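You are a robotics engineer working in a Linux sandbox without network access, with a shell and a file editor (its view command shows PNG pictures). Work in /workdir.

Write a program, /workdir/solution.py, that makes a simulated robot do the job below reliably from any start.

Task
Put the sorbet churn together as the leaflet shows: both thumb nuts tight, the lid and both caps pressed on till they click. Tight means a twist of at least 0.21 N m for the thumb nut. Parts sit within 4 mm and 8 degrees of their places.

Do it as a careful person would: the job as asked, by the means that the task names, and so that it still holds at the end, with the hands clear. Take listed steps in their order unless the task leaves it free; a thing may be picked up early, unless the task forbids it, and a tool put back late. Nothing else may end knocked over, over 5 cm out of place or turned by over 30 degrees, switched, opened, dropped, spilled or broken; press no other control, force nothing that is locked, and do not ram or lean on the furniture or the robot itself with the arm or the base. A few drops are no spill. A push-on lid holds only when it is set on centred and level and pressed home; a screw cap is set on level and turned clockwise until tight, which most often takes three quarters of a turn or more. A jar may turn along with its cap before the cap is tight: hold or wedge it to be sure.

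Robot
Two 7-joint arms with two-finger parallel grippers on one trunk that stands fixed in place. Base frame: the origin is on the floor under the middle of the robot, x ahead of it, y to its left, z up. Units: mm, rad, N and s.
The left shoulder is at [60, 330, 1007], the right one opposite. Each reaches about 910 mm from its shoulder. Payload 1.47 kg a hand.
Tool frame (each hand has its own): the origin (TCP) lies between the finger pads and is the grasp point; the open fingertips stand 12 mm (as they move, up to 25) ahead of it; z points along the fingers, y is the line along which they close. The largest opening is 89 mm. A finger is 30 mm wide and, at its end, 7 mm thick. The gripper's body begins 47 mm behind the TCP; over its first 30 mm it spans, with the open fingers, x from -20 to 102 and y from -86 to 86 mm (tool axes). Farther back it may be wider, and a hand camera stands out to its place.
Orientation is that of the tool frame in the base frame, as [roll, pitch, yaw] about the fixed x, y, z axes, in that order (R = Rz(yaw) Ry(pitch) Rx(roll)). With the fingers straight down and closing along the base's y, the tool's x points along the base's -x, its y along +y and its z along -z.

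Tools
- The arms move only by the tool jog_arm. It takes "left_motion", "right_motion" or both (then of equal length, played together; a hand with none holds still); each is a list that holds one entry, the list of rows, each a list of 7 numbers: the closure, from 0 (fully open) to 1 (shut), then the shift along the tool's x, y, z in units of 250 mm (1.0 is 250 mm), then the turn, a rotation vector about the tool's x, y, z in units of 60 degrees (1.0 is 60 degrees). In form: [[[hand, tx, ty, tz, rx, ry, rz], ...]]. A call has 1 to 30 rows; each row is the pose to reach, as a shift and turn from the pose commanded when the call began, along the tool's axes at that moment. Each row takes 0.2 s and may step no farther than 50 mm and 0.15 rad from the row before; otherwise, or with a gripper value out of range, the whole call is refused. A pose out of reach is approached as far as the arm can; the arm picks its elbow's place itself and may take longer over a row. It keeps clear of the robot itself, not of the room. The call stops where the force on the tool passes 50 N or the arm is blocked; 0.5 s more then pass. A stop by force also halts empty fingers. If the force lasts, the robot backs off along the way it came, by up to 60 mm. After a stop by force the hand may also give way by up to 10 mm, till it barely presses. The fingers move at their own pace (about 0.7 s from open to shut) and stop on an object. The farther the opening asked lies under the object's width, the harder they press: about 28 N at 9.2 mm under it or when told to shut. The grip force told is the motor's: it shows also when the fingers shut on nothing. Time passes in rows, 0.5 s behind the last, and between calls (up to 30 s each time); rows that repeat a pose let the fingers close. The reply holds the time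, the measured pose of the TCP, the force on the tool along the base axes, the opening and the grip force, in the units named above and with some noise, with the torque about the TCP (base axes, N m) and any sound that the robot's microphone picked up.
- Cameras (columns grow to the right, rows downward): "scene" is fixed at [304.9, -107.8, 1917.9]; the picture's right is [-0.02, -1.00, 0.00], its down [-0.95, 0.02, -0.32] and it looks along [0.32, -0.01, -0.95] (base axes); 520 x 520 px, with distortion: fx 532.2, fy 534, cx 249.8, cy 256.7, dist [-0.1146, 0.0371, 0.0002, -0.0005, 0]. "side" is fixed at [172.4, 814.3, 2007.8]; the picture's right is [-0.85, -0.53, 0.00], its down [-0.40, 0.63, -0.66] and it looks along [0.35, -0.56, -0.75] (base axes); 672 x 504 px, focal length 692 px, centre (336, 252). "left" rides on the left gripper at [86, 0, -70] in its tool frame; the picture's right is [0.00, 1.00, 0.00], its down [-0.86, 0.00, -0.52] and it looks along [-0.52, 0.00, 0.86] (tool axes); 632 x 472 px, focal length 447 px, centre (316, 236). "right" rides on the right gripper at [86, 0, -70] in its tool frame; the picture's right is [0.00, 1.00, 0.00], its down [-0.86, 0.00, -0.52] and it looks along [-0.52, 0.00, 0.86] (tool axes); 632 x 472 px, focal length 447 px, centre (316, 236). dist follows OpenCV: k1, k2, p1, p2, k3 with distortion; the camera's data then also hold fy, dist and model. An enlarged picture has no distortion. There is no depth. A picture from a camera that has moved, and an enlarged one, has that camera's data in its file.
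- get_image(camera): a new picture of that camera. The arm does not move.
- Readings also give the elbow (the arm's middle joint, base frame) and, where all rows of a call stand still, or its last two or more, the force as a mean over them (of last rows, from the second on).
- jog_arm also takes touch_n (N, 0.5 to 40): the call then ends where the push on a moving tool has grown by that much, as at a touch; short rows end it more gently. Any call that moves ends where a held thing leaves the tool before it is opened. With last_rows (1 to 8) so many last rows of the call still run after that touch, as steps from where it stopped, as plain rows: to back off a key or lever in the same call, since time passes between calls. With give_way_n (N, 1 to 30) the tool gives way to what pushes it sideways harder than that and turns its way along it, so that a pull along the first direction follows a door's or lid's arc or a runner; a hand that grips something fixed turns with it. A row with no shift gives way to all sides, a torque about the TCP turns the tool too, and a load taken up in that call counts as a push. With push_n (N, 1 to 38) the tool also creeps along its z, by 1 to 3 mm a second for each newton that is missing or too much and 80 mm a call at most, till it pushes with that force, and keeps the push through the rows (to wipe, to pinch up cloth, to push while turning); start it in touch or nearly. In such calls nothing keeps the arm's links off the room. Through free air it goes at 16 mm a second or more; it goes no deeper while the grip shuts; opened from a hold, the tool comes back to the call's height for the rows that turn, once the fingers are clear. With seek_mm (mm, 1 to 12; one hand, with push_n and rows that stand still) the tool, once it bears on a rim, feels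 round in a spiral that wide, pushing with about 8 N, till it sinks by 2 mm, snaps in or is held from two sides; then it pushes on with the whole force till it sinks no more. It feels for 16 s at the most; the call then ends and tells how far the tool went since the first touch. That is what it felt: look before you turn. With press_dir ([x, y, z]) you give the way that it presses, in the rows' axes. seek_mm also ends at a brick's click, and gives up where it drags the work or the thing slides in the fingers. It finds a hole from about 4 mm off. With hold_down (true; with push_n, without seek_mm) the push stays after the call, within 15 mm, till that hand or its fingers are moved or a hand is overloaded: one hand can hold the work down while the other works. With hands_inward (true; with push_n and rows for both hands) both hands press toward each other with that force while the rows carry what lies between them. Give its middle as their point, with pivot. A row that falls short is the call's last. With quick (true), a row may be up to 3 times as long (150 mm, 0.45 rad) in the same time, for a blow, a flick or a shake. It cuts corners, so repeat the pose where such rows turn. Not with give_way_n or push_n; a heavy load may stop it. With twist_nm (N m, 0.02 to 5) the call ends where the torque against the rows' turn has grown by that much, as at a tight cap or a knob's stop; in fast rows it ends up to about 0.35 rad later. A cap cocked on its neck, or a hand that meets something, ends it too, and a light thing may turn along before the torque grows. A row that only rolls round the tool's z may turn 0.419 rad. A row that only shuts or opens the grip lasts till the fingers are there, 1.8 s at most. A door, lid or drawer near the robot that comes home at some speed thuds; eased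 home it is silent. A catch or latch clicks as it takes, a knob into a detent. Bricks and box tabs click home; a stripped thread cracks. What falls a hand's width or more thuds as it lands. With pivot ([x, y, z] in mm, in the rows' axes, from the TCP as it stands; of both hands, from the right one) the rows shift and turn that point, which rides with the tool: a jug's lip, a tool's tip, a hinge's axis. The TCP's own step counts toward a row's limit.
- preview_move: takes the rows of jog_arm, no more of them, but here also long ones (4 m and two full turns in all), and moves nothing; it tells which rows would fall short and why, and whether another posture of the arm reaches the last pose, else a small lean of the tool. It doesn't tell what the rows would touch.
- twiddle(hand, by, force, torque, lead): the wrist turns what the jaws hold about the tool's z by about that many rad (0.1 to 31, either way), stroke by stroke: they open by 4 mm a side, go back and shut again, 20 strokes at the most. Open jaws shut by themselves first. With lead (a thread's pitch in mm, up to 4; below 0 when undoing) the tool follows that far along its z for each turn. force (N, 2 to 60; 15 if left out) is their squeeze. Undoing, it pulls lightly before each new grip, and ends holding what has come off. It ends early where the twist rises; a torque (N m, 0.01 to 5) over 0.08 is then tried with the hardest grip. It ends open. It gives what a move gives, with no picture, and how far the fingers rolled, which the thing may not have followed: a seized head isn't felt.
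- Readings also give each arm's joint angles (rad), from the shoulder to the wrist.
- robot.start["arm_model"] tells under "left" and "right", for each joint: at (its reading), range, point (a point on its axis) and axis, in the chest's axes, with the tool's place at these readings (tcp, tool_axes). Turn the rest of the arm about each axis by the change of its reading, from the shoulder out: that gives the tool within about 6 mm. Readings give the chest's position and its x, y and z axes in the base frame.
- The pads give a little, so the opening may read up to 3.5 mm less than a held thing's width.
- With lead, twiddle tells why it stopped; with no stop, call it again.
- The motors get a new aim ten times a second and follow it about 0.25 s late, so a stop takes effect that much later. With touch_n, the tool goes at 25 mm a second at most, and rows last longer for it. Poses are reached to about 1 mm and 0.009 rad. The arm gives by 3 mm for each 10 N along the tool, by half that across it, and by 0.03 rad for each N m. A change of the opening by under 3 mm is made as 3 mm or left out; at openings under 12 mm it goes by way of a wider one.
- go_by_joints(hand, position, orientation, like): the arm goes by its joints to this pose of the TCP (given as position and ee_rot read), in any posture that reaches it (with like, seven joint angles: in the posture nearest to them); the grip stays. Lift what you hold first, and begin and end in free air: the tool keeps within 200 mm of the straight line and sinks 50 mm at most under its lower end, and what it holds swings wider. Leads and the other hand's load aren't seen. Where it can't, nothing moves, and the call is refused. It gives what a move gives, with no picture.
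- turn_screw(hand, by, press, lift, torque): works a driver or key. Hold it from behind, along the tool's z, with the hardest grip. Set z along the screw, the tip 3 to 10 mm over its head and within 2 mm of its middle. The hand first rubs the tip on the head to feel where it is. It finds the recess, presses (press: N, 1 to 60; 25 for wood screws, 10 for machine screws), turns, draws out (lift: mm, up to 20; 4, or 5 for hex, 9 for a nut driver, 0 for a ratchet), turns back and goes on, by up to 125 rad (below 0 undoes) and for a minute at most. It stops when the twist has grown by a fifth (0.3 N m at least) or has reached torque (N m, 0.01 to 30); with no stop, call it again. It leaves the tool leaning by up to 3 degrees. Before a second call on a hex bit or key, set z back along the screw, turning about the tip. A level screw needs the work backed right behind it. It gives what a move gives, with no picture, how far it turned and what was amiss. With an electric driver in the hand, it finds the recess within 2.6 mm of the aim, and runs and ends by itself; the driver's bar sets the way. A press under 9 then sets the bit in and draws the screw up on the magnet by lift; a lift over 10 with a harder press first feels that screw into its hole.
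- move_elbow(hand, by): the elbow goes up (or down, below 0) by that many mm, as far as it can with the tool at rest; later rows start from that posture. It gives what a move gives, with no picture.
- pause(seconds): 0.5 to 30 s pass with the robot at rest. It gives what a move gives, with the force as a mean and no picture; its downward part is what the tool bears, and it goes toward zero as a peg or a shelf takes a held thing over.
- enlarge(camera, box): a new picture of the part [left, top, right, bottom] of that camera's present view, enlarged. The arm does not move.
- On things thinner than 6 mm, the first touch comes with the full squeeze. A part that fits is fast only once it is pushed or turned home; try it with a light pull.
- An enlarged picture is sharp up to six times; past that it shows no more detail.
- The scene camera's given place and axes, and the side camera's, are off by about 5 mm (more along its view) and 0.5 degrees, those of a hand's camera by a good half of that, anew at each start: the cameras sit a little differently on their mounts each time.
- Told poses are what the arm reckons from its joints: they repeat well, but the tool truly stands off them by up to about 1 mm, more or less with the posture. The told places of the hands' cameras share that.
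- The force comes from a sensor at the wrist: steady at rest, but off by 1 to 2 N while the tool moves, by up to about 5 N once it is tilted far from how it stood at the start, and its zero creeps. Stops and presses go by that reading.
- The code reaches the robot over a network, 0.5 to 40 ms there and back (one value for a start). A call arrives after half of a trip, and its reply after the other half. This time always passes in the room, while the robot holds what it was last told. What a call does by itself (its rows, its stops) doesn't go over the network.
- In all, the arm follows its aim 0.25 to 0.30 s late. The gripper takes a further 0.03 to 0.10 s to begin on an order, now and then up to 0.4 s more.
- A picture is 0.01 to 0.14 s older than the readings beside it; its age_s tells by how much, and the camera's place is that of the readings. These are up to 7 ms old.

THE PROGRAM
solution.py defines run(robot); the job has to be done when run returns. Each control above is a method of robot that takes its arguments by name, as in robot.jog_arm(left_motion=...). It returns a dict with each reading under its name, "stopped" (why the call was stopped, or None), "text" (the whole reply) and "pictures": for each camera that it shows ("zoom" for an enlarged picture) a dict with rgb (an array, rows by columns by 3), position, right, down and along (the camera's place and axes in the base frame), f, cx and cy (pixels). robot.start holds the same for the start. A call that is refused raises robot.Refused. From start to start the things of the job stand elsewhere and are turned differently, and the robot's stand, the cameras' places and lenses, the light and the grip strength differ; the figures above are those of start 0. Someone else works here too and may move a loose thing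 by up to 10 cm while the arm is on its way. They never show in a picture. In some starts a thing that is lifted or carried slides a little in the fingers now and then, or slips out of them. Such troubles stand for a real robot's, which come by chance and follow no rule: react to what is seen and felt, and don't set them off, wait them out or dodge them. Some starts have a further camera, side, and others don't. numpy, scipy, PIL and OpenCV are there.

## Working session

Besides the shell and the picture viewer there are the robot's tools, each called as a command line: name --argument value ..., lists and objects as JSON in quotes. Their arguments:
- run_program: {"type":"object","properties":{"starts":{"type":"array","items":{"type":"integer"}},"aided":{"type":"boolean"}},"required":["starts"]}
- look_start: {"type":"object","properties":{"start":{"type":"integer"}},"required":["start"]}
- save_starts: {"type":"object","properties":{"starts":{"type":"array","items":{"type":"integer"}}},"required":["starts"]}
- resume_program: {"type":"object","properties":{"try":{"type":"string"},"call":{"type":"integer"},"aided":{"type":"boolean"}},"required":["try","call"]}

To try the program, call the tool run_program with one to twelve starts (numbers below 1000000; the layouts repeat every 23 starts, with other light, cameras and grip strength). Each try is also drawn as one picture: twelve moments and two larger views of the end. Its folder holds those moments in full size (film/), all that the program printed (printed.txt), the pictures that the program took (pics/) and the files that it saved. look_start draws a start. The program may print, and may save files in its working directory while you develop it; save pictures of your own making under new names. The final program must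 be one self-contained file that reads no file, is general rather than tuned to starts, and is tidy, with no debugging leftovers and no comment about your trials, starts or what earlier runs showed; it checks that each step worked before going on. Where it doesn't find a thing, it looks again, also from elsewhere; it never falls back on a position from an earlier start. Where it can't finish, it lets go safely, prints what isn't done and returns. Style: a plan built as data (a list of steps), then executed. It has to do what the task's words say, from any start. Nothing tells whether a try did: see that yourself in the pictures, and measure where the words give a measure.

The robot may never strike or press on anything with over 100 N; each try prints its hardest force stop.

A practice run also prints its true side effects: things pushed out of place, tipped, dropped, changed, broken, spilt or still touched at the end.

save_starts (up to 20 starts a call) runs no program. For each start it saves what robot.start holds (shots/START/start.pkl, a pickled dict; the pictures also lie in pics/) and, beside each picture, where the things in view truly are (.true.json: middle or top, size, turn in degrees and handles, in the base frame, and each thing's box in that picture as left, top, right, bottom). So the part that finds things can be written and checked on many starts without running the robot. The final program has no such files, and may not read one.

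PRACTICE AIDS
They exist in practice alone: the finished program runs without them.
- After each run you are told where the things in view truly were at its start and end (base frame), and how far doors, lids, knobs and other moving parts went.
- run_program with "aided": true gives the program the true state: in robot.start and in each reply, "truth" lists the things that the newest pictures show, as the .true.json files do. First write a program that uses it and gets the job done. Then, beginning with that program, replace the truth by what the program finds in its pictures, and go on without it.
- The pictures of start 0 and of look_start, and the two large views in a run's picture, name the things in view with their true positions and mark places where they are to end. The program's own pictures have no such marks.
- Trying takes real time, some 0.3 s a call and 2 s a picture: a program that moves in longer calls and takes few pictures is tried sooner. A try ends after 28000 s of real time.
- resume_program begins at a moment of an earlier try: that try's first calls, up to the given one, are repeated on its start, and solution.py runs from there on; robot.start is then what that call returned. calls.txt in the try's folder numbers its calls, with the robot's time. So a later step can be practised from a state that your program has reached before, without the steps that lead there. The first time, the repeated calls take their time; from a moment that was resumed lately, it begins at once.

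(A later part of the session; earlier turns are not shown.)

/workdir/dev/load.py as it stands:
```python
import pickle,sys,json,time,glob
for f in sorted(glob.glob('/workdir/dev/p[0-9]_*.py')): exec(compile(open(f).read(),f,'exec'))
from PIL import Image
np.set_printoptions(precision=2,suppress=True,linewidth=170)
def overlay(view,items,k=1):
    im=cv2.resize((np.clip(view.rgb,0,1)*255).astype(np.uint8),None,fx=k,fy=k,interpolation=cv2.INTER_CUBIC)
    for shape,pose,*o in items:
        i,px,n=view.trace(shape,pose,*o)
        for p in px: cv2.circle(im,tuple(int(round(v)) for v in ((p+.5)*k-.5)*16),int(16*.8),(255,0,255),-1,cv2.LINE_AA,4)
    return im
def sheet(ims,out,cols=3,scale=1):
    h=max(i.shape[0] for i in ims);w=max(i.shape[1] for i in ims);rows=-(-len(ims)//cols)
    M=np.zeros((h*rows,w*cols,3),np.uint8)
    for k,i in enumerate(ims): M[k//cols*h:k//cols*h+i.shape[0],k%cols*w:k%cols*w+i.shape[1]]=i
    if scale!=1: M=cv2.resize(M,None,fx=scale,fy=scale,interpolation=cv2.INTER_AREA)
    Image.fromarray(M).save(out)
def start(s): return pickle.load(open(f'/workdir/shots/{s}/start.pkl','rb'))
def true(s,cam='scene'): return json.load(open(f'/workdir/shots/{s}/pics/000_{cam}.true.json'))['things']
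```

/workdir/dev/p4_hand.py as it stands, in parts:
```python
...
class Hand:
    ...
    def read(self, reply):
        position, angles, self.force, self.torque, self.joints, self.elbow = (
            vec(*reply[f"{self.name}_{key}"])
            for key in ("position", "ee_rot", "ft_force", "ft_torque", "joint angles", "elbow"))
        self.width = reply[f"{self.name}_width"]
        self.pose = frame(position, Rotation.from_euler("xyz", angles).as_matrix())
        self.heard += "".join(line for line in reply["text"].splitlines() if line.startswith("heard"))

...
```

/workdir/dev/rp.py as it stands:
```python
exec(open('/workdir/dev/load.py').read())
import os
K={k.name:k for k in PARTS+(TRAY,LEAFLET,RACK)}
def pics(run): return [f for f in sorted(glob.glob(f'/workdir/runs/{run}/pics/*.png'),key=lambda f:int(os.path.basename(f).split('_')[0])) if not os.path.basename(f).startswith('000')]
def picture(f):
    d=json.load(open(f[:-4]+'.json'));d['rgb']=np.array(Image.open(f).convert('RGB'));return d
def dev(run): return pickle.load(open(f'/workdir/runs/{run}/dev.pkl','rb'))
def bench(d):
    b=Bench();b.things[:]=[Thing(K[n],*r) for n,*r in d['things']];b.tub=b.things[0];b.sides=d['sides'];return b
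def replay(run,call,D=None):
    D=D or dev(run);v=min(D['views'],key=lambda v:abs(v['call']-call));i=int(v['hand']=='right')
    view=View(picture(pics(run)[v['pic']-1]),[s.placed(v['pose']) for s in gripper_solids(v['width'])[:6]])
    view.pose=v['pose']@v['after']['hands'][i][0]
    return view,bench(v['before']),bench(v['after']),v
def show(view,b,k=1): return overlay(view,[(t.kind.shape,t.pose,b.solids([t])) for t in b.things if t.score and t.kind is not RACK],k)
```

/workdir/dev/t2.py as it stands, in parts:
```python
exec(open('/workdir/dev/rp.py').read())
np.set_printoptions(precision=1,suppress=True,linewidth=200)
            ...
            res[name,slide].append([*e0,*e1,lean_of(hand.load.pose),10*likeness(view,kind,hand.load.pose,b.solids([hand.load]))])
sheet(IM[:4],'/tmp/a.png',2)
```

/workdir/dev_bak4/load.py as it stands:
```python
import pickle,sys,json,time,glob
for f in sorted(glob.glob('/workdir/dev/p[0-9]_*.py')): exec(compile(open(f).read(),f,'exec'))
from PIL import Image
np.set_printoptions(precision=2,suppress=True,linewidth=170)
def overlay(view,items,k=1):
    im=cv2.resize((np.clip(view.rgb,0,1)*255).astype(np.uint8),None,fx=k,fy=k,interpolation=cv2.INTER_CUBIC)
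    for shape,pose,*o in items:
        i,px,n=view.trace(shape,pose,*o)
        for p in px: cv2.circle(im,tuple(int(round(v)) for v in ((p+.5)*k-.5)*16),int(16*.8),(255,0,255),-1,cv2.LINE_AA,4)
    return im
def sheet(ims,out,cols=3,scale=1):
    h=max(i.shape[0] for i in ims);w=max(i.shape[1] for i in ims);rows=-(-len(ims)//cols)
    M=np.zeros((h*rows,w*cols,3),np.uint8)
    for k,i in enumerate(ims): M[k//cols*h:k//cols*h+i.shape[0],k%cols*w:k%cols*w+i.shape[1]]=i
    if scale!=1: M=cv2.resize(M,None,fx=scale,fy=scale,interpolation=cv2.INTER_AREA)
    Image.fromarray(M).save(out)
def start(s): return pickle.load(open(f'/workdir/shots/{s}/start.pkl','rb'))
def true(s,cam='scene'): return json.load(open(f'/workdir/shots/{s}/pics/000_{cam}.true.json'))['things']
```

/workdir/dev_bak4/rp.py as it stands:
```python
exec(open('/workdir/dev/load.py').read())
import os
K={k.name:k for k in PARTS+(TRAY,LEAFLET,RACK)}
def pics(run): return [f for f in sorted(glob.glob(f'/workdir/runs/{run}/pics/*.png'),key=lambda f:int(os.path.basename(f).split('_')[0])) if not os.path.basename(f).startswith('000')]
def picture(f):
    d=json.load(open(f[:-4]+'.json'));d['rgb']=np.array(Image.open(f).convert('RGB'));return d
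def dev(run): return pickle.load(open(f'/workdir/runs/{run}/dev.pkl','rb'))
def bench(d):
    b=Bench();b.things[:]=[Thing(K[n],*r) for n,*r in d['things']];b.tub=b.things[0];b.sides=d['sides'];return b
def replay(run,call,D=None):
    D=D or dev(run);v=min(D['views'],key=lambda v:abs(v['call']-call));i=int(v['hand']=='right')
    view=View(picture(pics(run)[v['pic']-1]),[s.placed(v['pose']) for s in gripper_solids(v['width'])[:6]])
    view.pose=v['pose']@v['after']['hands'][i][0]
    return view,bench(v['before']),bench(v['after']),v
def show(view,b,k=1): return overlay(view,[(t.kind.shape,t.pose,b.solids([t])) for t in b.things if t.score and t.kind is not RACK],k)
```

run_program --starts '[23,25,26,27,28,30,32,34,37,38,41,42]' --aided true

```text
start 23: the program ran to its end; ended at 1455 s after 698 calls; force stops 0; side effects: none; picture: runs/021_start23/film.png
truly, at the start (base frame, mm): churn tub middle [627.0, -128.0, 818.0], turned -148.0 degrees; steel canister middle [749.0, -482.0, 794.0], turned -94.0 degrees; freezer pack middle [645.0, -314.0, 790.0], turned -4.0 degrees; freezer pack middle [642.0, -364.0, 790.0], turned -4.0 degrees; freezer pack middle [639.0, -414.0, 790.0], turned -4.0 degrees; freezer pack middle [635.0, -464.0, 790.0], turned -4.0 degrees; churn paddle middle [758.0, -357.0, 821.0], turned -94.0 degrees; cross bar middle [770.0, 160.0, 750.0], turned -90.0 degrees; crank middle [598.0, 121.0, 772.0], turned -115.0 degrees; wooden grip middle [678.0, 125.0, 762.0], turned 126.0 degrees; canister lid middle [657.0, 259.0, 755.0], turned 63.0 degrees; thumb nut middle [710.0, 170.0, 751.0], turned -90.0 degrees; thumb nut middle [852.0, 209.0, 747.0], turned -135.0 degrees; red hub cap middle [710.0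, 52.0, 751.0], turned -90.0 degrees; green grip cap middle [648.0, 65.0, 751.0], turned -90.0 degrees
truly, at the end (base frame, mm): churn tub middle [608.0, -119.0, 818.0], turned -90.0 degrees; steel canister middle [608.0, -118.0, 804.0], turned -20.0 degrees; freezer pack middle [647.0, -82.0, 800.0], turned -46.0 degrees; freezer pack middle [647.0, -158.0, 800.0], turned -135.0 degrees; freezer pack middle [569.0, -158.0, 800.0], turned 134.0 degrees; freezer pack middle [569.0, -80.0, 800.0], turned -136.0 degrees; churn paddle middle [609.0, -119.0, 835.0], turned -90.0 degrees; cross bar middle [770.0, 160.0, 750.0], turned -90.0 degrees; crank middle [598.0, 121.0, 772.0], turned -115.0 degrees; wooden grip middle [678.0, 125.0, 762.0], turned 126.0 degrees; canister lid middle [657.0, 259.0, 755.0], turned 63.0 degrees; thumb nut middle [710.0, 170.0, 751.0], turned -90.0 degrees; thumb nut middle [852.0, 209.0, 747.0], turned -135.0 degrees; red hub cap middle [710.0, 52.0, 751.0], turned -90.0 degrees; green grip cap middle [648.0, 65.0, 751.0], turned -90.0 degrees
lid pressed on: the lid is seen somewhere else each time
lid pressed on: the lid is seen somewhere else each time
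lid pressed on: the lid is seen somewhere else each time
lid pressed on: the lid is seen somewhere else each time
lid pressed on: the lid is seen somewhere else each time
Not done: lid pressed on; cross bar over the posts; left thumb nut onto its stud; right thumb nut onto its stud; right thumb nut tight; left thumb nut tight; crank onto the paddle; red cap pressed onto the hub; wooden grip onto the pin; green cap pressed onto the pin

start 25: the program ran to its end; ended at 1473 s after 726 calls; force stops 0; side effects: none; picture: runs/021_start25/film.png
truly, at the start (base frame, mm): churn tub middle [648.0, -65.0, 818.0], turned -179.0 degrees; steel canister middle [730.0, -415.0, 794.0], turned -89.0 degrees; freezer pack middle [613.0, -257.0, 790.0], turned 1.0 degrees; freezer pack middle [613.0, -307.0, 790.0], turned 1.0 degrees; freezer pack middle [614.0, -357.0, 790.0], turned 1.0 degrees; freezer pack middle [615.0, -406.0, 790.0], turned 1.0 degrees; churn paddle middle [728.0, -290.0, 821.0], turned -89.0 degrees; cross bar middle [770.0, 210.0, 750.0], turned -90.0 degrees; crank middle [600.0, 250.0, 772.0], turned -94.0 degrees; wooden grip middle [671.0, 238.0, 762.0], turned 102.0 degrees; canister lid middle [680.0, 310.0, 755.0], turned -90.0 degrees; thumb nut middle [585.0, 343.0, 751.0], turned -147.0 degrees; thumb nut middle [854.0, 263.0, 747.0], turned -23.0 degrees; red hub cap middle [710.0, 102.0, 751.0], turned -90.0 degrees; green grip cap middle [648.0, 115.0, 751.0], turned -90.0 degrees
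truly, at the end (base frame, mm): churn tub middle [648.0, -65.0, 818.0], turned 112.0 degrees; steel canister middle [649.0, -64.0, 804.0], turned -7.0 degrees; freezer pack middle [670.0, -14.0, 800.0], turned -23.0 degrees; freezer pack middle [627.0, -115.0, 800.0], turned -23.0 degrees; freezer pack middle [593.0, -182.0, 755.0], turned -5.0 degrees; freezer pack middle [597.0, -43.0, 800.0], turned 67.0 degrees; churn paddle middle [728.0, -290.0, 821.0], turned -89.0 degrees; cross bar middle [770.0, 210.0, 750.0], turned -90.0 degrees; crank middle [600.0, 250.0, 772.0], turned -94.0 degrees; wooden grip middle [671.0, 238.0, 762.0], turned 102.0 degrees; canister lid middle [680.0, 310.0, 755.0], turned -90.0 degrees; thumb nut middle [585.0, 343.0, 751.0], turned -147.0 degrees; thumb nut middle [854.0, 263.0, 747.0], turned -23.0 degrees; red hub cap middle [710.0, 102.0, 751.0], turned -90.0 degrees; green grip cap middle [648.0, 115.0, 751.0], turned -90.0 degrees
freezer pack 2 into its slot: the freezer pack slipped out of the jaws
freezer pack 3 into its slot: the freezer pack slipped out of the jaws
freezer pack 4 into its slot: the jaws did not close on the freezer pack
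freezer pack 4 into its slot: the freezer pack is seen somewhere else each time
freezer pack 4 into its slot: the freezer pack is seen somewhere else each time
freezer pack 4 into its slot: the freezer pack is seen somewhere else each time
freezer pack 4 into its slot: the freezer pack is seen somewhere else each time
Not done: freezer pack 4 into its slot; paddle into the canister; lid pressed on; cross bar over the posts; left thumb nut onto its stud; right thumb nut onto its stud; right thumb nut tight; left thumb nut tight; crank onto the paddle; red cap pressed onto the hub; wooden grip onto the pin; green cap pressed onto the pin

start 26: the program ran to its end; ended at 914 s after 469 calls; force stops 0; side effects: none; picture: runs/021_start26/film.png
truly, at the start (base frame, mm): churn tub middle [669.0, 61.0, 818.0], turned -178.0 degrees; steel canister middle [720.0, -347.0, 794.0], turned -84.0 degrees; freezer pack middle [590.0, -200.0, 790.0], turned 6.0 degrees; freezer pack middle [595.0, -249.0, 790.0], turned 6.0 degrees; freezer pack middle [600.0, -299.0, 790.0], turned 6.0 degrees; freezer pack middle [605.0, -349.0, 790.0], turned 6.0 degrees; churn paddle middle [708.0, -223.0, 821.0], turned -84.0 degrees; cross bar middle [770.0, 310.0, 750.0], turned -90.0 degrees; crank middle [593.0, 426.0, 772.0], turned 99.0 degrees; wooden grip middle [677.0, 266.0, 762.0], turned 28.0 degrees; canister lid middle [680.0, 410.0, 755.0], turned -90.0 degrees; thumb nut middle [852.0, 292.0, 747.0], turned 82.0 degrees; thumb nut middle [611.0, 279.0, 751.0], turned 70.0 degrees; red hub cap middle [710.0, 202.0, 751.0], turned -90.0 degrees; green grip cap middle [648.0, 215.0, 751.0], turned -90.0 degrees; baking tray middle [688.0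, 320.0, 746.0], turned -90.0 degrees
truly, at the end (base frame, mm): churn tub middle [659.0, 32.0, 818.0], turned -100.0 degrees; steel canister middle [659.0, 32.0, 804.0], turned -35.0 degrees; freezer pack middle [629.0, 77.0, 800.0], turned 34.0 degrees; freezer pack middle [705.0, 63.0, 800.0], turned 124.0 degrees; freezer pack middle [721.0, -339.0, 790.0], turned 90.0 degrees; freezer pack middle [614.0, 1.0, 800.0], turned 124.0 degrees; churn paddle middle [708.0, -223.0, 821.0], turned -84.0 degrees; cross bar middle [770.0, 310.0, 750.0], turned -90.0 degrees; crank middle [593.0, 426.0, 772.0], turned 99.0 degrees; wooden grip middle [677.0, 266.0, 762.0], turned 28.0 degrees; canister lid middle [680.0, 410.0, 755.0], turned -90.0 degrees; thumb nut middle [852.0, 292.0, 747.0], turned 82.0 degrees; thumb nut middle [611.0, 279.0, 751.0], turned 70.0 degrees; red hub cap middle [710.0, 202.0, 751.0], turned -90.0 degrees; green grip cap middle [648.0, 215.0, 751.0], turned -90.0 degrees
freezer pack 4 into its slot: the freezer pack can't be gripped where it stands
freezer pack 4 into its slot: the freezer pack can't be gripped where it stands
freezer pack 4 into its slot: the freezer pack can't be gripped where it stands
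freezer pack 4 into its slot: the freezer pack can't be gripped where it stands
freezer pack 4 into its slot: the freezer pack can't be gripped where it stands
Not done: freezer pack 4 into its slot; paddle into the canister; lid pressed on; cross bar over the posts; left thumb nut onto its stud; right thumb nut onto its stud; right thumb nut tight; left thumb nut tight; crank onto the paddle; red cap pressed onto the hub; wooden grip onto the pin; green cap pressed onto the pin

start 27: the program ran to its end; ended at 900 s after 418 calls; force stops 0; side effects: none; picture: runs/021_start27/film.png
truly, at the start (base frame, mm): churn tub middle [758.0, 13.0, 818.0], turned 177.0 degrees; steel canister middle [714.0, -353.0, 794.0], turned -97.0 degrees; freezer pack middle [620.0, -179.0, 790.0], turned -7.0 degrees; freezer pack middle [614.0, -229.0, 790.0], turned -7.0 degrees; freezer pack middle [608.0, -278.0, 790.0], turned -7.0 degrees; freezer pack middle [601.0, -328.0, 790.0], turned -7.0 degrees; churn paddle middle [730.0, -229.0, 821.0], turned -97.0 degrees; cross bar middle [770.0, 303.0, 750.0], turned -86.0 degrees; crank middle [597.0, 276.0, 772.0], turned -86.0 degrees; wooden grip middle [645.0, 270.0, 762.0], turned -173.0 degrees; canister lid middle [641.0, 405.0, 755.0], turned 133.0 degrees; thumb nut middle [858.0, 260.0, 747.0], turned 80.0 degrees; thumb nut middle [706.0, 243.0, 751.0], turned -72.0 degrees; red hub cap middle [717.0, 191.0, 751.0], turned -86.0 degrees; green grip cap middle [654.0, 199.0, 751.0], turned -86.0 degrees; baking tray middle [672.0, -287.0, 753.0], turned -97.0 degrees
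truly, at the end (base frame, mm): churn tub middle [660.0, 15.0, 818.0], turned 91.0 degrees; steel canister middle [661.0, 14.0, 804.0], turned -52.0 degrees; freezer pack middle [620.0, -179.0, 790.0], turned -7.0 degrees; freezer pack middle [594.0, 111.0, 747.0], turned -88.0 degrees; freezer pack middle [620.0, 54.0, 800.0], turned -134.0 degrees; freezer pack middle [601.0, -328.0, 790.0], turned -7.0 degrees; churn paddle middle [730.0, -229.0, 821.0], turned -97.0 degrees; cross bar middle [770.0, 303.0, 750.0], turned -86.0 degrees; crank middle [597.0, 276.0, 772.0], turned -86.0 degrees; wooden grip middle [645.0, 270.0, 762.0], turned -173.0 degrees; canister lid middle [641.0, 405.0, 755.0], turned 133.0 degrees; thumb nut middle [858.0, 260.0, 747.0], turned 80.0 degrees; thumb nut middle [706.0, 243.0, 751.0], turned -72.0 degrees; red hub cap middle [717.0, 191.0, 751.0], turned -86.0 degrees; green grip cap middle [654.0, 199.0, 751.0], turned -86.0 degrees
freezer pack 1 into its slot: the freezer pack does not go in
freezer pack 2 into its slot: there is no free way for the hand
freezer pack 2 into its slot: there is no free way for the hand
freezer pack 2 into its slot: there is no free way for the hand
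freezer pack 2 into its slot: there is no free way for the hand
freezer pack 2 into its slot: there is no free way for the hand
Not done: freezer pack 2 into its slot; freezer pack 3 into its slot; freezer pack 4 into its slot; paddle into the canister; lid pressed on; cross bar over the posts; left thumb nut onto its stud; right thumb nut onto its stud; right thumb nut tight; left thumb nut tight; crank onto the paddle; red cap pressed onto the hub; wooden grip onto the pin; green cap pressed onto the pin

start 28: the program ran to its end; ended at 1533 s after 776 calls; force stops 0; side effects: none; picture: runs/021_start28/film.png
truly, at the start (base frame, mm): churn tub middle [678.0, -17.0, 818.0], turned -71.0 degrees; steel canister middle [786.0, -382.0, 794.0], turned -78.0 degrees; freezer pack middle [639.0, -250.0, 790.0], turned 12.0 degrees; freezer pack middle [650.0, -299.0, 790.0], turned 12.0 degrees; freezer pack middle [660.0, -348.0, 790.0], turned 12.0 degrees; freezer pack middle [671.0, -397.0, 790.0], turned 12.0 degrees; churn paddle middle [759.0, -260.0, 821.0], turned -78.0 degrees; cross bar middle [770.0, 260.0, 750.0], turned -90.0 degrees; crank middle [595.0, 349.0, 772.0], turned 117.0 degrees; wooden grip middle [751.0, 392.0, 762.0], turned 106.0 degrees; canister lid middle [680.0, 360.0, 755.0], turned -90.0 degrees; thumb nut middle [684.0, 248.0, 751.0], turned 165.0 degrees; thumb nut middle [846.0, 249.0, 747.0], turned -85.0 degrees; red hub cap middle [710.0, 152.0, 751.0], turned -90.0 degrees; green grip cap middle [648.0, 165.0, 751.0], turned -90.0 degrees; baking tray middle [688.0, 270.0, 746.0], turned -90.0 degrees
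truly, at the end (base frame, mm): churn tub middle [656.0, -20.0, 818.0], turned -91.0 degrees; steel canister middle [655.0, -20.0, 804.0], turned -51.0 degrees; freezer pack middle [695.0, -59.0, 800.0], turned 44.0 degrees; freezer pack middle [617.0, -59.0, 800.0], turned 135.0 degrees; freezer pack middle [696.0, 18.0, 800.0], turned 134.0 degrees; freezer pack middle [618.0, 19.0, 800.0], turned 43.0 degrees; churn paddle middle [656.0, -20.0, 835.0], turned -95.0 degrees; cross bar middle [656.0, -19.0, 878.0], turned -91.0 degrees; crank middle [658.0, 4.0, 913.0], turned 85.0 degrees; wooden grip middle [661.0, 32.0, 912.0], turned 79.0 degrees; canister lid middle [655.0, -20.0, 859.0], turned -122.0 degrees; thumb nut middle [657.0, 68.0, 891.0], turned 111.0 degrees; thumb nut middle [655.0, -108.0, 891.0], turned -110.0 degrees; red hub cap middle [656.0, -20.0, 910.0], turned -46.0 degrees; green grip cap middle [661.0, 33.0, 939.0], turned -78.0 degrees
The churn is put together.

start 30: the program ran to its end; ended at 1560 s after 754 calls; force stops 0; side effects: none; picture: runs/021_start30/film.png
truly, at the start (base frame, mm): churn tub middle [679.0, -69.0, 818.0], turned 9.0 degrees; steel canister middle [750.0, -437.0, 794.0], turned -79.0 degrees; freezer pack middle [607.0, -301.0, 790.0], turned 11.0 degrees; freezer pack middle [616.0, -350.0, 790.0], turned 11.0 degrees; freezer pack middle [625.0, -400.0, 790.0], turned 11.0 degrees; freezer pack middle [635.0, -449.0, 790.0], turned 11.0 degrees; churn paddle middle [726.0, -314.0, 821.0], turned -79.0 degrees; cross bar middle [770.0, 210.0, 750.0], turned -90.0 degrees; crank middle [609.0, 221.0, 772.0], turned 89.0 degrees; wooden grip middle [819.0, 294.0, 758.0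], turned -119.0 degrees; canister lid middle [680.0, 310.0, 755.0], turned -90.0 degrees; thumb nut middle [589.0, 297.0, 751.0], turned -90.0 degrees; thumb nut middle [715.0, 177.0, 751.0], turned 1.0 degrees; red hub cap middle [710.0, 102.0, 751.0], turned -90.0 degrees; green grip cap middle [648.0, 115.0, 751.0], turned -90.0 degrees
truly, at the end (base frame, mm): churn tub middle [628.0, -62.0, 818.0], turned 87.0 degrees; steel canister middle [628.0, -63.0, 804.0], turned -8.0 degrees; freezer pack middle [665.0, -103.0, 800.0], turned 41.0 degrees; freezer pack middle [587.0, -99.0, 800.0], turned 132.0 degrees; freezer pack middle [669.0, -26.0, 800.0], turned 132.0 degrees; freezer pack middle [592.0, -22.0, 800.0], turned -138.0 degrees; churn paddle middle [628.0, -63.0, 835.0], turned -95.0 degrees; cross bar middle [627.0, -62.0, 878.0], turned -94.0 degrees; crank middle [630.0, -38.0, 913.0], turned 85.0 degrees; wooden grip middle [632.0, -11.0, 912.0], turned -145.0 degrees; canister lid middle [628.0, -63.0, 859.0], turned -123.0 degrees; thumb nut middle [622.0, -150.0, 891.0], turned -44.0 degrees; thumb nut middle [633.0, 26.0, 891.0], turned -75.0 degrees; red hub cap middle [628.0, -63.0, 910.0], turned -49.0 degrees; green grip cap middle [633.0, -10.0, 939.0], turned -65.0 degrees
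The churn is put together.

start 32: the program ran to its end; ended at 1958 s after 1076 calls; force stops 0; side effects: none; picture: runs/021_start32/film.png
truly, at the start (base frame, mm): churn tub middle [717.0, -195.0, 818.0], turned -176.0 degrees; steel canister middle [789.0, -516.0, 794.0], turned -71.0 degrees; freezer pack middle [627.0, -403.0, 790.0], turned 19.0 degrees; freezer pack middle [644.0, -450.0, 790.0], turned 19.0 degrees; freezer pack middle [660.0, -498.0, 790.0], turned 19.0 degrees; freezer pack middle [677.0, -545.0, 790.0], turned 19.0 degrees; churn paddle middle [747.0, -398.0, 821.0], turned -71.0 degrees; cross bar middle [792.0, 118.0, 750.0], turned -87.0 degrees; crank middle [609.0, 127.0, 772.0], turned -100.0 degrees; wooden grip middle [620.0, 237.0, 762.0], turned -115.0 degrees; canister lid middle [696.0, 213.0, 755.0], turned -87.0 degrees; thumb nut middle [733.0, 75.0, 751.0], turned -66.0 degrees; thumb nut middle [777.0, 254.0, 751.0], turned -42.0 degrees; red hub cap middle [738.0, 7.0, 751.0], turned -87.0 degrees; green grip cap middle [676.0, 16.0, 751.0], turned -87.0 degrees; baking tray middle [722.0, -476.0, 753.0], turned -71.0 degrees
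truly, at the end (base frame, mm): churn tub middle [622.0, -170.0, 818.0], turned 124.0 degrees; steel canister middle [622.0, -170.0, 804.0], turned -82.0 degrees; freezer pack middle [676.0, -181.0, 800.0], turned 79.0 degrees; freezer pack middle [613.0, -223.0, 800.0], turned -11.0 degrees; freezer pack middle [633.0, -116.0, 800.0], turned 170.0 degrees; freezer pack middle [568.0, -160.0, 800.0], turned 80.0 degrees; churn paddle middle [623.0, -170.0, 835.0], turned -55.0 degrees; cross bar middle [623.0, -169.0, 878.0], turned -56.0 degrees; crank middle [609.0, 127.0, 772.0], turned -100.0 degrees; wooden grip middle [620.0, 237.0, 762.0], turned -115.0 degrees; canister lid middle [622.0, -170.0, 859.0], turned 174.0 degrees; thumb nut middle [573.0, -97.0, 891.0], turned -88.0 degrees; thumb nut middle [672.0, -242.0, 899.0], turned -171.0 degrees; red hub cap middle [738.0, 7.0, 751.0], turned -87.0 degrees; green grip cap middle [676.0, 16.0, 751.0], turned -87.0 degrees
right thumb nut onto its stud: the thumb nut is not on its post
right thumb nut onto its stud: no thumb nut is to be seen
right thumb nut onto its stud: no thumb nut is to be seen
right thumb nut onto its stud: no thumb nut is to be seen
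right thumb nut onto its stud: the thumb nut is not on its post
Not done: right thumb nut onto its stud; right thumb nut tight; left thumb nut tight; crank onto the paddle; red cap pressed onto the hub; wooden grip onto the pin; green cap pressed onto the pin

start 34: the program ran to its end; ended at 1707 s after 879 calls; force stops 0; side effects: none; picture: runs/021_start34/film.png
truly, at the start (base frame, mm): churn tub middle [595.0, -118.0, 818.0], turned -98.0 degrees; steel canister middle [820.0, -474.0, 794.0], turned -65.0 degrees; freezer pack middle [648.0, -378.0, 790.0], turned 25.0 degrees; freezer pack middle [669.0, -423.0, 790.0], turned 25.0 degrees; freezer pack middle [690.0, -469.0, 790.0], turned 25.0 degrees; freezer pack middle [711.0, -514.0, 790.0], turned 25.0 degrees; churn paddle middle [767.0, -361.0, 821.0], turned -65.0 degrees; cross bar middle [770.0, 160.0, 750.0], turned -90.0 degrees; crank middle [611.0, 138.0, 772.0], turned 86.0 degrees; wooden grip middle [671.0, 181.0, 762.0], turned -175.0 degrees; canister lid middle [680.0, 260.0, 755.0], turned -90.0 degrees; thumb nut middle [832.0, 143.0, 747.0], turned -40.0 degrees; thumb nut middle [588.0, 210.0, 751.0], turned -11.0 degrees; red hub cap middle [710.0, 52.0, 751.0], turned -90.0 degrees; green grip cap middle [648.0, 65.0, 751.0], turned -90.0 degrees
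truly, at the end (base frame, mm): churn tub middle [593.0, -118.0, 818.0], turned -97.0 degrees; steel canister middle [593.0, -118.0, 804.0], turned 14.0 degrees; freezer pack middle [627.0, -161.0, 800.0], turned 38.0 degrees; freezer pack middle [550.0, -150.0, 800.0], turned 128.0 degrees; freezer pack middle [637.0, -85.0, 800.0], turned 128.0 degrees; freezer pack middle [560.0, -74.0, 800.0], turned -143.0 degrees; churn paddle middle [593.0, -118.0, 835.0], turned -94.0 degrees; cross bar middle [594.0, -118.0, 878.0], turned -97.0 degrees; crank middle [595.0, -93.0, 913.0], turned 86.0 degrees; wooden grip middle [597.0, -66.0, 912.0], turned 155.0 degrees; canister lid middle [593.0, -118.0, 859.0], turned -131.0 degrees; thumb nut middle [605.0, -31.0, 891.0], turned -135.0 degrees; thumb nut middle [582.0, -205.0, 891.0], turned -64.0 degrees; red hub cap middle [593.0, -118.0, 910.0], turned -48.0 degrees; green grip cap middle [597.0, -65.0, 939.0], turned -139.0 degrees
wooden grip onto the pin: the wooden grip does not go in
The churn is put together.

start 37: the program ran to its end; ended at 1374 s after 679 calls; force stops 0; side effects: none; picture: runs/021_start37/film.png
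truly, at the start (base frame, mm): churn tub middle [632.0, -47.0, 818.0], turned -91.0 degrees; steel canister middle [738.0, -402.0, 794.0], turned -99.0 degrees; freezer pack middle [651.0, -225.0, 790.0], turned -9.0 degrees; freezer pack middle [643.0, -274.0, 790.0], turned -9.0 degrees; freezer pack middle [635.0, -324.0, 790.0], turned -9.0 degrees; freezer pack middle [626.0, -373.0, 790.0], turned -9.0 degrees; churn paddle middle [759.0, -278.0, 821.0], turned -99.0 degrees; cross bar middle [784.0, 303.0, 750.0], turned -70.0 degrees; crank middle [625.0, 231.0, 772.0], turned -70.0 degrees; wooden grip middle [673.0, 291.0, 762.0], turned 137.0 degrees; canister lid middle [666.0, 367.0, 755.0], turned -70.0 degrees; thumb nut middle [583.0, 318.0, 751.0], turned -39.0 degrees; thumb nut middle [716.0, 229.0, 751.0], turned 13.0 degrees; red hub cap middle [764.0, 181.0, 751.0], turned -70.0 degrees; green grip cap middle [702.0, 173.0, 751.0], turned -70.0 degrees
truly, at the end (base frame, mm): churn tub middle [630.0, -47.0, 818.0], turned -90.0 degrees; steel canister middle [631.0, -47.0, 804.0], turned -39.0 degrees; freezer pack middle [591.0, -9.0, 800.0], turned 44.0 degrees; freezer pack middle [669.0, -9.0, 800.0], turned -45.0 degrees; freezer pack middle [591.0, -85.0, 800.0], turned -45.0 degrees; freezer pack middle [669.0, -86.0, 800.0], turned -135.0 degrees; churn paddle middle [631.0, -47.0, 835.0], turned -89.0 degrees; cross bar middle [631.0, -47.0, 878.0], turned -90.0 degrees; crank middle [631.0, -72.0, 913.0], turned -89.0 degrees; wooden grip middle [632.0, -100.0, 912.0], turned 48.0 degrees; canister lid middle [631.0, -47.0, 859.0], turned -54.0 degrees; thumb nut middle [630.0, -135.0, 891.0], turned 13.0 degrees; thumb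 nut middle [630.0, 41.0, 891.0], turned 2.0 degrees; red hub cap middle [631.0, -47.0, 910.0], turned -40.0 degrees; green grip cap middle [632.0, -101.0, 939.0], turned -145.0 degrees
The churn is put together.

start 38: the program ran to its end; ended at 1643 s after 803 calls; force stops 0; side effects: none; picture: runs/021_start38/film.png
truly, at the start (base frame, mm): churn tub middle [682.0, -56.0, 818.0], turned 10.0 degrees; steel canister middle [719.0, -387.0, 794.0], turned -89.0 degrees; freezer pack middle [602.0, -228.0, 790.0], turned 1.0 degrees; freezer pack middle [603.0, -278.0, 790.0], turned 1.0 degrees; freezer pack middle [603.0, -328.0, 790.0], turned 1.0 degrees; freezer pack middle [604.0, -378.0, 790.0], turned 1.0 degrees; churn paddle middle [718.0, -262.0, 821.0], turned -89.0 degrees; cross bar middle [770.0, 210.0, 750.0], turned -90.0 degrees; crank middle [598.0, 170.0, 772.0], turned 89.0 degrees; wooden grip middle [825.0, 200.0, 758.0], turned 30.0 degrees; canister lid middle [619.0, 329.0, 756.0], turned -75.0 degrees; thumb nut middle [641.0, 231.0, 751.0], turned -169.0 degrees; thumb nut middle [824.0, 252.0, 747.0], turned 89.0 degrees; red hub cap middle [710.0, 102.0, 751.0], turned -90.0 degrees; green grip cap middle [648.0, 115.0, 751.0], turned -90.0 degrees
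truly, at the end (base frame, mm): churn tub middle [641.0, -53.0, 818.0], turned 88.0 degrees; steel canister middle [641.0, -55.0, 804.0], turned -45.0 degrees; freezer pack middle [602.0, -14.0, 800.0], turned 44.0 degrees; freezer pack middle [601.0, -91.0, 800.0], turned -48.0 degrees; freezer pack middle [678.0, -93.0, 800.0], turned 43.0 degrees; freezer pack middle [680.0, -17.0, 800.0], turned 134.0 degrees; churn paddle middle [641.0, -55.0, 835.0], turned -92.0 degrees; cross bar middle [641.0, -54.0, 878.0], turned -91.0 degrees; crank middle [642.0, -30.0, 913.0], turned 86.0 degrees; wooden grip middle [644.0, -2.0, 912.0], turned -12.0 degrees; canister lid middle [641.0, -55.0, 859.0], turned -49.0 degrees; thumb nut middle [643.0, 35.0, 891.0], turned 102.0 degrees; thumb nut middle [638.0, -141.0, 891.0], turned 33.0 degrees; red hub cap middle [641.0, -55.0, 910.0], turned -47.0 degrees; green grip cap middle [644.0, -1.0, 939.0], turned -93.0 degrees
canister into the tub: the canister slipped out of the jaws
The churn is put together.

start 41: the program ran to its end; ended at 1554 s after 863 calls; force stops 0; side effects: churn nut0 on the floor; picture: runs/021_start41/film.png
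truly, at the start (base frame, mm): churn tub middle [697.0, 32.0, 818.0], turned 170.0 degrees; steel canister middle [783.0, -326.0, 794.0], turned -74.0 degrees; freezer pack middle [629.0, -203.0, 790.0], turned 16.0 degrees; freezer pack middle [643.0, -251.0, 790.0], turned 16.0 degrees; freezer pack middle [656.0, -299.0, 790.0], turned 16.0 degrees; freezer pack middle [670.0, -348.0, 790.0], turned 16.0 degrees; churn paddle middle [750.0, -206.0, 821.0], turned -74.0 degrees; cross bar middle [770.0, 310.0, 750.0], turned -90.0 degrees; crank middle [609.0, 306.0, 772.0], turned 174.0 degrees; wooden grip middle [659.0, 254.0, 762.0], turned -130.0 degrees; canister lid middle [616.0, 410.0, 755.0], turned 34.0 degrees; thumb nut middle [849.0, 277.0, 747.0], turned -71.0 degrees; thumb nut middle [710.0, 260.0, 751.0], turned -90.0 degrees; red hub cap middle [710.0, 202.0, 751.0], turned -90.0 degrees; green grip cap middle [648.0, 215.0, 751.0], turned -90.0 degrees; baking tray middle [719.0, -282.0, 753.0], turned -74.0 degrees
truly, at the end (base frame, mm): churn tub middle [612.0, -77.0, 818.0], turned 66.0 degrees; steel canister middle [611.0, -78.0, 804.0], turned -42.0 degrees; freezer pack middle [663.0, -57.0, 800.0], turned 112.0 degrees; freezer pack middle [632.0, -128.0, 800.0], turned 22.0 degrees; freezer pack middle [560.0, -98.0, 800.0], turned 111.0 degrees; freezer pack middle [591.0, -26.0, 800.0], turned 23.0 degrees; churn paddle middle [611.0, -77.0, 835.0], turned -121.0 degrees; cross bar middle [611.0, -77.0, 878.0], turned -114.0 degrees; crank middle [609.0, 306.0, 772.0], turned 174.0 degrees; wooden grip middle [659.0, 254.0, 762.0], turned -131.0 degrees; canister lid middle [611.0, -78.0, 859.0], turned -98.0 degrees;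 thumb nut middle [647.0, 3.0, 891.0], turned -154.0 degrees; red hub cap middle [710.0, 202.0, 751.0], turned -90.0 degrees; green grip cap middle [648.0, 215.0, 751.0], turned -90.0 degrees
right thumb nut onto its stud: the thumb nut is not in its seat
right thumb nut onto its stud: the thumb nut is not in its seat
right thumb nut onto its stud: the thumb nut can't be gripped where it stands
right thumb nut onto its stud: no thumb nut is to be seen
right thumb nut onto its stud: no thumb nut is to be seen
Not done: right thumb nut onto its stud; right thumb nut tight; left thumb nut tight; crank onto the paddle; red cap pressed onto the hub; wooden grip onto the pin; green cap pressed onto the pin

start 42: the program ran to its end; ended at 1502 s after 757 calls; force stops 0; side effects: none; picture: runs/021_start42/film.png
truly, at the start (base frame, mm): churn tub middle [665.0, -33.0, 818.0], turned -14.0 degrees; steel canister middle [749.0, -360.0, 794.0], turned -89.0 degrees; freezer pack middle [630.0, -203.0, 790.0], turned 1.0 degrees; freezer pack middle [631.0, -253.0, 790.0], turned 1.0 degrees; freezer pack middle [633.0, -303.0, 790.0], turned 1.0 degrees; freezer pack middle [634.0, -353.0, 790.0], turned 1.0 degrees; churn paddle middle [746.0, -235.0, 821.0], turned -89.0 degrees; cross bar middle [784.0, 262.0, 750.0], turned -91.0 degrees; crank middle [609.0, 219.0, 772.0], turned -89.0 degrees; wooden grip middle [609.0, 370.0, 762.0], turned 110.0 degrees; canister lid middle [696.0, 364.0, 755.0], turned -91.0 degrees; thumb nut middle [658.0, 259.0, 751.0], turned -41.0 degrees; thumb nut middle [732.0, 272.0, 751.0], turned -155.0 degrees; red hub cap middle [721.0, 156.0, 751.0], turned -91.0 degrees; green grip cap middle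 [659.0, 170.0, 751.0], turned -91.0 degrees; baking tray middle [702.0, 274.0, 746.0], turned -91.0 degrees
truly, at the end (base frame, mm): churn tub middle [654.0, -15.0, 818.0], turned -88.0 degrees; steel canister middle [654.0, -16.0, 804.0], turned -41.0 degrees; freezer pack middle [613.0, 23.0, 800.0], turned -133.0 degrees; freezer pack middle [692.0, 25.0, 800.0], turned -43.0 degrees; freezer pack middle [695.0, -53.0, 800.0], turned -133.0 degrees; freezer pack middle [617.0, -54.0, 800.0], turned 137.0 degrees; churn paddle middle [654.0, -15.0, 835.0], turned -88.0 degrees; cross bar middle [654.0, -14.0, 878.0], turned -88.0 degrees; crank middle [655.0, -40.0, 913.0], turned -87.0 degrees; wooden grip middle [657.0, -68.0, 912.0], turned 141.0 degrees; canister lid middle [654.0, -16.0, 859.0], turned -119.0 degrees; thumb nut middle [657.0, -103.0, 891.0], turned -138.0 degrees; thumb nut middle [651.0, 73.0, 891.0], turned -178.0 degrees; red hub cap middle [654.0, -15.0, 910.0], turned -29.0 degrees; green grip cap middle [656.0, -68.0, 939.0], turned -164.0 degrees
The churn is put together.
```

```bash
cd /workdir/runs; grep -A10 -m1 "LID PRESSED" 021_start23/log.txt | cut -c1-190; echo; grep -A42 -m1 "FREEZER PACK 2" 021_start25/log.txt | cut -c1-200
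```

```text
  622 #319 LID PRESSED ON (real 1680s cpu 234)
  622 #319    plan 0.6s left [657.3 259.2 779.6] h45 t18 open42 at[0. 0.] margin166 berth10.0 score0.95 err[ 0.3  0.2 -3.9]
  640 #326    plan 0.2s left [656.4 257.8 779.7] h45 t18 open42 at[0. 0.] margin167 berth10.0 score0.94 err[-0.6 -1.2 -3.8]
  647 #330       LOST ['lid']
  647 #330       seek 1s lid:0.00
  653 #333       seek 1s lid:0.93[ 0.5 -0.5 -4. ]
  653 #333    plan 0.2s left [657.5 258.5 779.5] h45 t18 open42 at[0. 0.] margin166 berth10.0 score0.93 err[ 0.5 -0.5 -4. ]
  663 #337    plan 0.2s left [656.5 257.9 779.7] h45 t18 open42 at[0. 0.] margin167 berth10.0 score0.95 err[-0.5 -1.1 -3.8]
  670 #341       LOST ['lid']
  670 #341       seek 1s lid:0.00
  676 #344       seek 1s lid:0.91[ 0.4 -0.6 -4. ]

  380 #183 FREEZER PACK 2 INTO ITS SLOT (real 1230s cpu 161)
  380 #183    plan 0.5s right [ 610.3 -257.4  848.3] h91 t30 open58 at[0. 0.] margin166 berth10.0 score0.82 err[-2.7  3.5 -0.5] yaw0.1
  390 #189    plan 0.5s right [ 609.5 -260.4  848.3] h91 t30 open58 at[0. 0.] margin168 berth10.0 score0.74 err[-3.6  0.5 -0.5] yaw-0.3
  398 #193    plan 0.5s right [ 612.  -260.6  848.3] h91 t30 open58 at[0. 0.] margin165 berth10.0 score0.78 err[-1.   0.3 -0.5] yaw-0.1
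  407 #200    in grip0 1.00 by [-0.   0.   0.  -0.   0.  -0.7] err[ 0.1 -0.6 -0.2] yaw0.4
  407 #200    grabbed w 43.7 f [ 0.1  0.5 -0.1] 0
  408 #201       < jog_arm stopped in row 3 (right hand): the held thing left the tool; the commanded pose is now the measured one
  408 #201    TROUBLE the freezer pack slipped out of the jaws
  423 #210       seek 2s tub:0.93[ 0.1 -0.8  0.2] yaw-0.2
  455 #230       seek 0s tub:0.71[-0.1 -0.5  0.3] yaw-0.9
  455 #230       seek 0s tub:0.71[-0.1 -0.5  0.3] yaw-0.9
  455 #230       seek 0s tub:0.71[-0.1 -0.5  0.3] yaw-0.9
  455 #230       seek 0s tub:0.72[-0.1 -0.5  0.3] yaw-0.9
  455 #230       seek 0s  pack:0.00  pack:0.70[ 0.5  0.2 -0.2] yaw2.6  pack:1.00[ 0.5  0.  -0.5] yaw-0.9  pack:0.89[ 0.3  0.3 -0.5] yaw-0.4
  455 #230       seek 1s  pack:0.96[-1.4  0.1 -0.5] yaw-2.3  pack:0.70[ 0.5  0.2 -0.2] yaw2.6  pack:1.00[ 0.5  0.  -0.5] yaw-0.9  pack:0.89[ 0.3  0.3 -0.5] yaw-0.4
  455 #230     16s tub:0.72[-0.1 -0.5  0.3] yaw-0.9 lid:0.99[-0.  -0.2 -0.1] s bar:0.78[ 0.2 -0.  -0.1] yaw0.1  pack:0.96[-1.4  0.1 -0.5] yaw-2.4  pack:0.70[ 0.5  0.2 -0.2] yaw2.6  pack:1.00[ 0.5  0. 
  455 #230    plan 0.6s right [ 610.4 -260.8  848.3] h88 t30 open58 at[0. 0.] margin174 berth10.0 score0.96 err[-1.4  0.1 -0.5] yaw-2.4
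  476 #237    plan 0.4s right [ 611.4 -261.1  848.2] h90 t30 open58 at[0. 0.] margin166 berth10.0 score1.00 err[-0.6 -0.2 -0.6] yaw0.5
  485 #241    plan 0.4s right [ 611.6 -261.1  848.3] h91 t30 open58 at[0. 0.] margin166 berth10.0 score1.00 err[-0.4 -0.2 -0.5] yaw0.7
  494 #248    in grip0 1.00 by [-0.1  0.   0.  -0.   0.  -0.3] err[ 0.5 -0.2 -0.4] yaw0.4
  494 #248    grabbed w 43.9 f [0.6 1.  0.1] 0
  503 #254    in grip 0.80 by [ 0.2 -0.   1.3 -0.  -0.2 -0. ] err[0.  0.1 0.8] yaw0.4
  509 #258    sink True off [-0.4  0.3 -0.2] f [ 0.4 -0.3  0.2]
  518 #260       touch [669.1 -17.5 858.2] [0.3 1.  0.3]
  518 #260    sink True off [0.8 0.2 1.1] f [ 0.4 -0.4  0.9]
  518 #260    insert True off [0.8 0.2 1.1] [669.1 -17.5 858.2] h67 t30 w 43.9
  521 #264       refit freezer pack 0.78 by [-0.3 -0.5  0.   0.4 -0.3  0. ] err[-0.1 -0.6 -0. ] yaw-0.2
  521 #264 FREEZER PACK 3 INTO ITS SLOT (real 1437s cpu 191)
  521 #264    plan 0.3s right [ 614.2 -360.1  850.2] h-89 t12 open58 at[0. 0.] margin163 berth10.0 score0.87 err[ 0.2 -3.1 -0.5] yaw-0.4
  534 #271    plan 0.4s right [ 613.7 -356.3  850.2] h-89 t12 open58 at[0. 0.] margin164 berth10.0 score1.00 err[-0.3  0.7 -0.6] yaw-0.4
  543 #275    plan 0.3s right [ 614.  -355.4  850.1] h-89 t12 open58 at[0. 0.] margin164 berth10.0 score0.95 err[ 0.   1.6 -0.6] yaw-0.1
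  552 #282    in grip0 0.84 by [-0.3  0.1  0.  -0.   0.  -0.2] err[-0.1  1.5 -0.4] yaw-0.3
  552 #282    grabbed w 43.9 f [0.2 0.8 0.7] 0
  556 #285       < move_elbow right hand out of reach, approached as far as the arm can: row 1
  561 #286       < jog_arm heard: thud | stopped in row 22 (right hand): the held thing left the tool; the commanded pose is now the measured one
  561 #286    TROUBLE the freezer pack slipped out of the jaws
  576 #295       seek 2s tub:0.91[ 0.  -0.8 -0. ] yaw-0.2
  599 #309       refit tub 0.69 by [-0.1  0.5  0.1 -0.  -0.  -0.6] err[-0.1 -0.3  0. ] yaw-0.8
  607 #315       seek 0s tub:0.69[-0.1 -0.3  0. ] yaw-0.8
  607 #315       seek 0s tub:0.69[-0.1 -0.3  0. ] yaw-0.8
  607 #315       seek 0s tub:0.69[-0.1 -0.3  0. ] yaw-0.8
  607 #315       refit tub 0.69 by [ 0. -0.  0. -0. -0. -0.] err[-0.1 -0.3  0.1] yaw-0.8
  607 #315       seek 0s tub:0.69[-0.1 -0.3  0.1] yaw-0.8
```

```bash
cd /workdir/dev; grep -A10 -m1 "FREEZER PACK 3" ../runs/021_start25/log.txt >/dev/null; awk '$1>607' ../runs/021_start25/log.txt | grep -v "seek 0s tub\|refit tub" | head -28| cut -c1-190; cat > t.py <<'EOF'
exec(open('/workdir/dev/rp.py').read())
ims=[]
for run,call in (('021_start23',326),('021_start23',330),('021_start25',295),('021_start25',315)):
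    view,b0,b,v=replay(run,call);ims.append(show(view,b0 if call==330 else b));print([(t['name'],t['centre'],t['tilt']) for t in v['truth'] if 'lid' in t['name'] and '23' in run or 'pack' in t['name'] and '25' in run])
sheet(ims,'/tmp/a.png',2)
EOF
python3 t.py
```

```text
  647 #322       LOST ['freezer pack']
  647 #322       seek 1s  pack:0.78[ 0.5 -0.4 -0.3] yaw-0.8  pack:0.70[ 0.5  0.2 -0.3] yaw2.7  pack:0.81[ 0.8 -4.3 -0.5] yaw-0.3  pack:0.56[10.5 -5.5 30.5] yaw-0.4 T100
  647 #322    plan 0.4s right [ 603.5 -187.5  846.2] h85 t12 open58 at[0. 0.] margin172 berth10.0 score0.56 err[10.5 -5.5 30.5] yaw-0.4 T100
  653 #326       LOST ['freezer pack']
  653 #326       seek 2s  pack:0.78[-0.7 -0.1 -0.3] yaw-0.0  pack:0.70[-0.3 -0.4 -0.3] yaw3.5  pack:0.66[ 0.6 -5.  -0.5] yaw-0.3  pack:0.57[14.1 22.  30.5] yaw-89.3 T100
  653 #326    plan 0.4s right [ 613.6 -312.   850.2] h91 t12 open58 at[0. 0.] margin162 berth10.0 score0.66 err[ 0.6 -5.  -0.5] yaw-0.3
  661 #332    plan 0.4s right [ 613.2 -306.8  850.2] h91 t12 open58 at[0. 0.] margin163 berth10.0 score1.00 err[ 0.2  0.2 -0.6] yaw-0.1
  669 #336    plan 0.4s right [ 613.4 -307.7  850.1] h92 t12 open58 at[0. 0.] margin161 berth10.0 score0.91 err[ 0.4 -0.7 -0.6] yaw1.3
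  679 #343    in grip0 0.92 by [ 0.   0.1 -0.  -0.   0.1 -1. ] err[ 0.2 -0.6 -0.6] yaw0.2
  679 #343    grabbed w 43.7 f [-0.3  1.1  0. ] 0
  689 #349    in grip 0.82 by [-0.8  0.  -4.6  0.   0.5 -0. ] err[-0.8 -1.2 -5.5] yaw0.7
  694 #353    sink True off [ 0.1  0.3 -0.1] f [0.1 0.1 0.2]
  703 #355    sink True off [ 0.4 -0.4 -4.9] f [-0.9 -0.3  4.3]
  705 #357    insert True off [ 0.3 -0.3 -4.9] [ 625.9 -116.   860.4] h68 t13 w 43.7
  708 #361       LOST ['freezer pack']
  708 #361       refit freezer pack 0.83 by [ 0.1  0.5  0.1 -0.3  0.2 -0.1] err[-0.6 -0.1 -0.3] yaw-0.1
  708 #361 FREEZER PACK 4 INTO ITS SLOT (real 1745s cpu 253)
  716 #366       seek 1s  pack:0.78[-0.6 -0.8 -0.5] yaw0.1  pack:0.70[-0.2 -0.3 -0.5] yaw3.6  pack:0.83[-0.6 -0.6 -0.4] yaw0.0  pack:0.58[ 8.6 -6.9 30.5] yaw-0.8 T100
  716 #366     2s tub:0.80[-0.4 -0.1  0. ] yaw0.1 lid:1.00[ 0.1  0.2 -0.1] s bar:0.97[ 0.3  0.2 -0. ] yaw0.1  pack:0.78[-0.6 -0.8 -0.5] yaw0.1  pack:0.70[-0.2 -0.3 -0.5] yaw3.6  pack:0.83[-0
  716 #366    plan 0.4s right [ 601.2 -192.8  844.3] h84 t30 open58 at[0. 0.] margin193 berth10.0 score0.58 err[ 8.6 -6.9 30.5] yaw-0.8 T100
  724 #370       LOST ['freezer pack']
  724 #370       seek 1s  pack:0.78[-0.6 -0.1 -0.4] yaw0.1  pack:0.70[-0.2  0.3 -0.4] yaw3.6  pack:0.83[-0.5  0.1 -0.4] yaw0.0  pack:0.61[ -1.6 -26.5  30.5] yaw2.8 T100
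  724 #370    plan 0.3s right [ 591.2 -212.4  844.3] h88 t30 open58 at[0. 0.] margin196 berth10.0 score0.61 err[ -1.6 -26.5  30.5] yaw2.8 T100
  733 #374       LOST ['freezer pack']
  733 #374       seek 1s  pack:0.78[-0.9  0.1 -0.3] yaw0.4  pack:0.70[-0.4  0.1 -0.3] yaw3.9  pack:0.83[-0.3  0.  -0.2] yaw0.4  pack:0.00
  741 #377       seek 2s  pack:0.78[-0.9 -0.7 -0.3] yaw0.2  pack:0.70[-0.5 -0.5 -0.3] yaw3.7  pack:0.83[-0.6 -0.7 -0.2] yaw0.2  pack:0.00
  747 #380       seek 2s  pack:0.78[-0.9 -0.7 -0.3] yaw0.2  pack:0.70[-0.5 -0.5 -0.3] yaw3.7  pack:0.83[-0.6 -0.7 -0.2] yaw0.2  pack:0.76r[-32.5 -19.8  30.5] yaw0.8 T100
  753 #384       LOST ['freezer pack']
[('canister lid', [657.0, 259.0, 755.0], 0)]
[('canister lid', [657.0, 259.0, 755.0], 0)]
[('freezer pack', [670.0, -14.0, 800.0], 0), ('freezer pack', [613.0, -307.0, 790.0], 0), ('freezer pack', [593.0, -182.0, 755.0], 100), ('freezer pack', [597.0, -42.0, 800.0], 0)]
[('freezer pack', [670.0, -14.0, 800.0], 0), ('freezer pack', [613.0, -307.0, 790.0], 0), ('freezer pack', [593.0, -182.0, 755.0], 100), ('freezer pack', [597.0, -42.0, 800.0], 0)]
```

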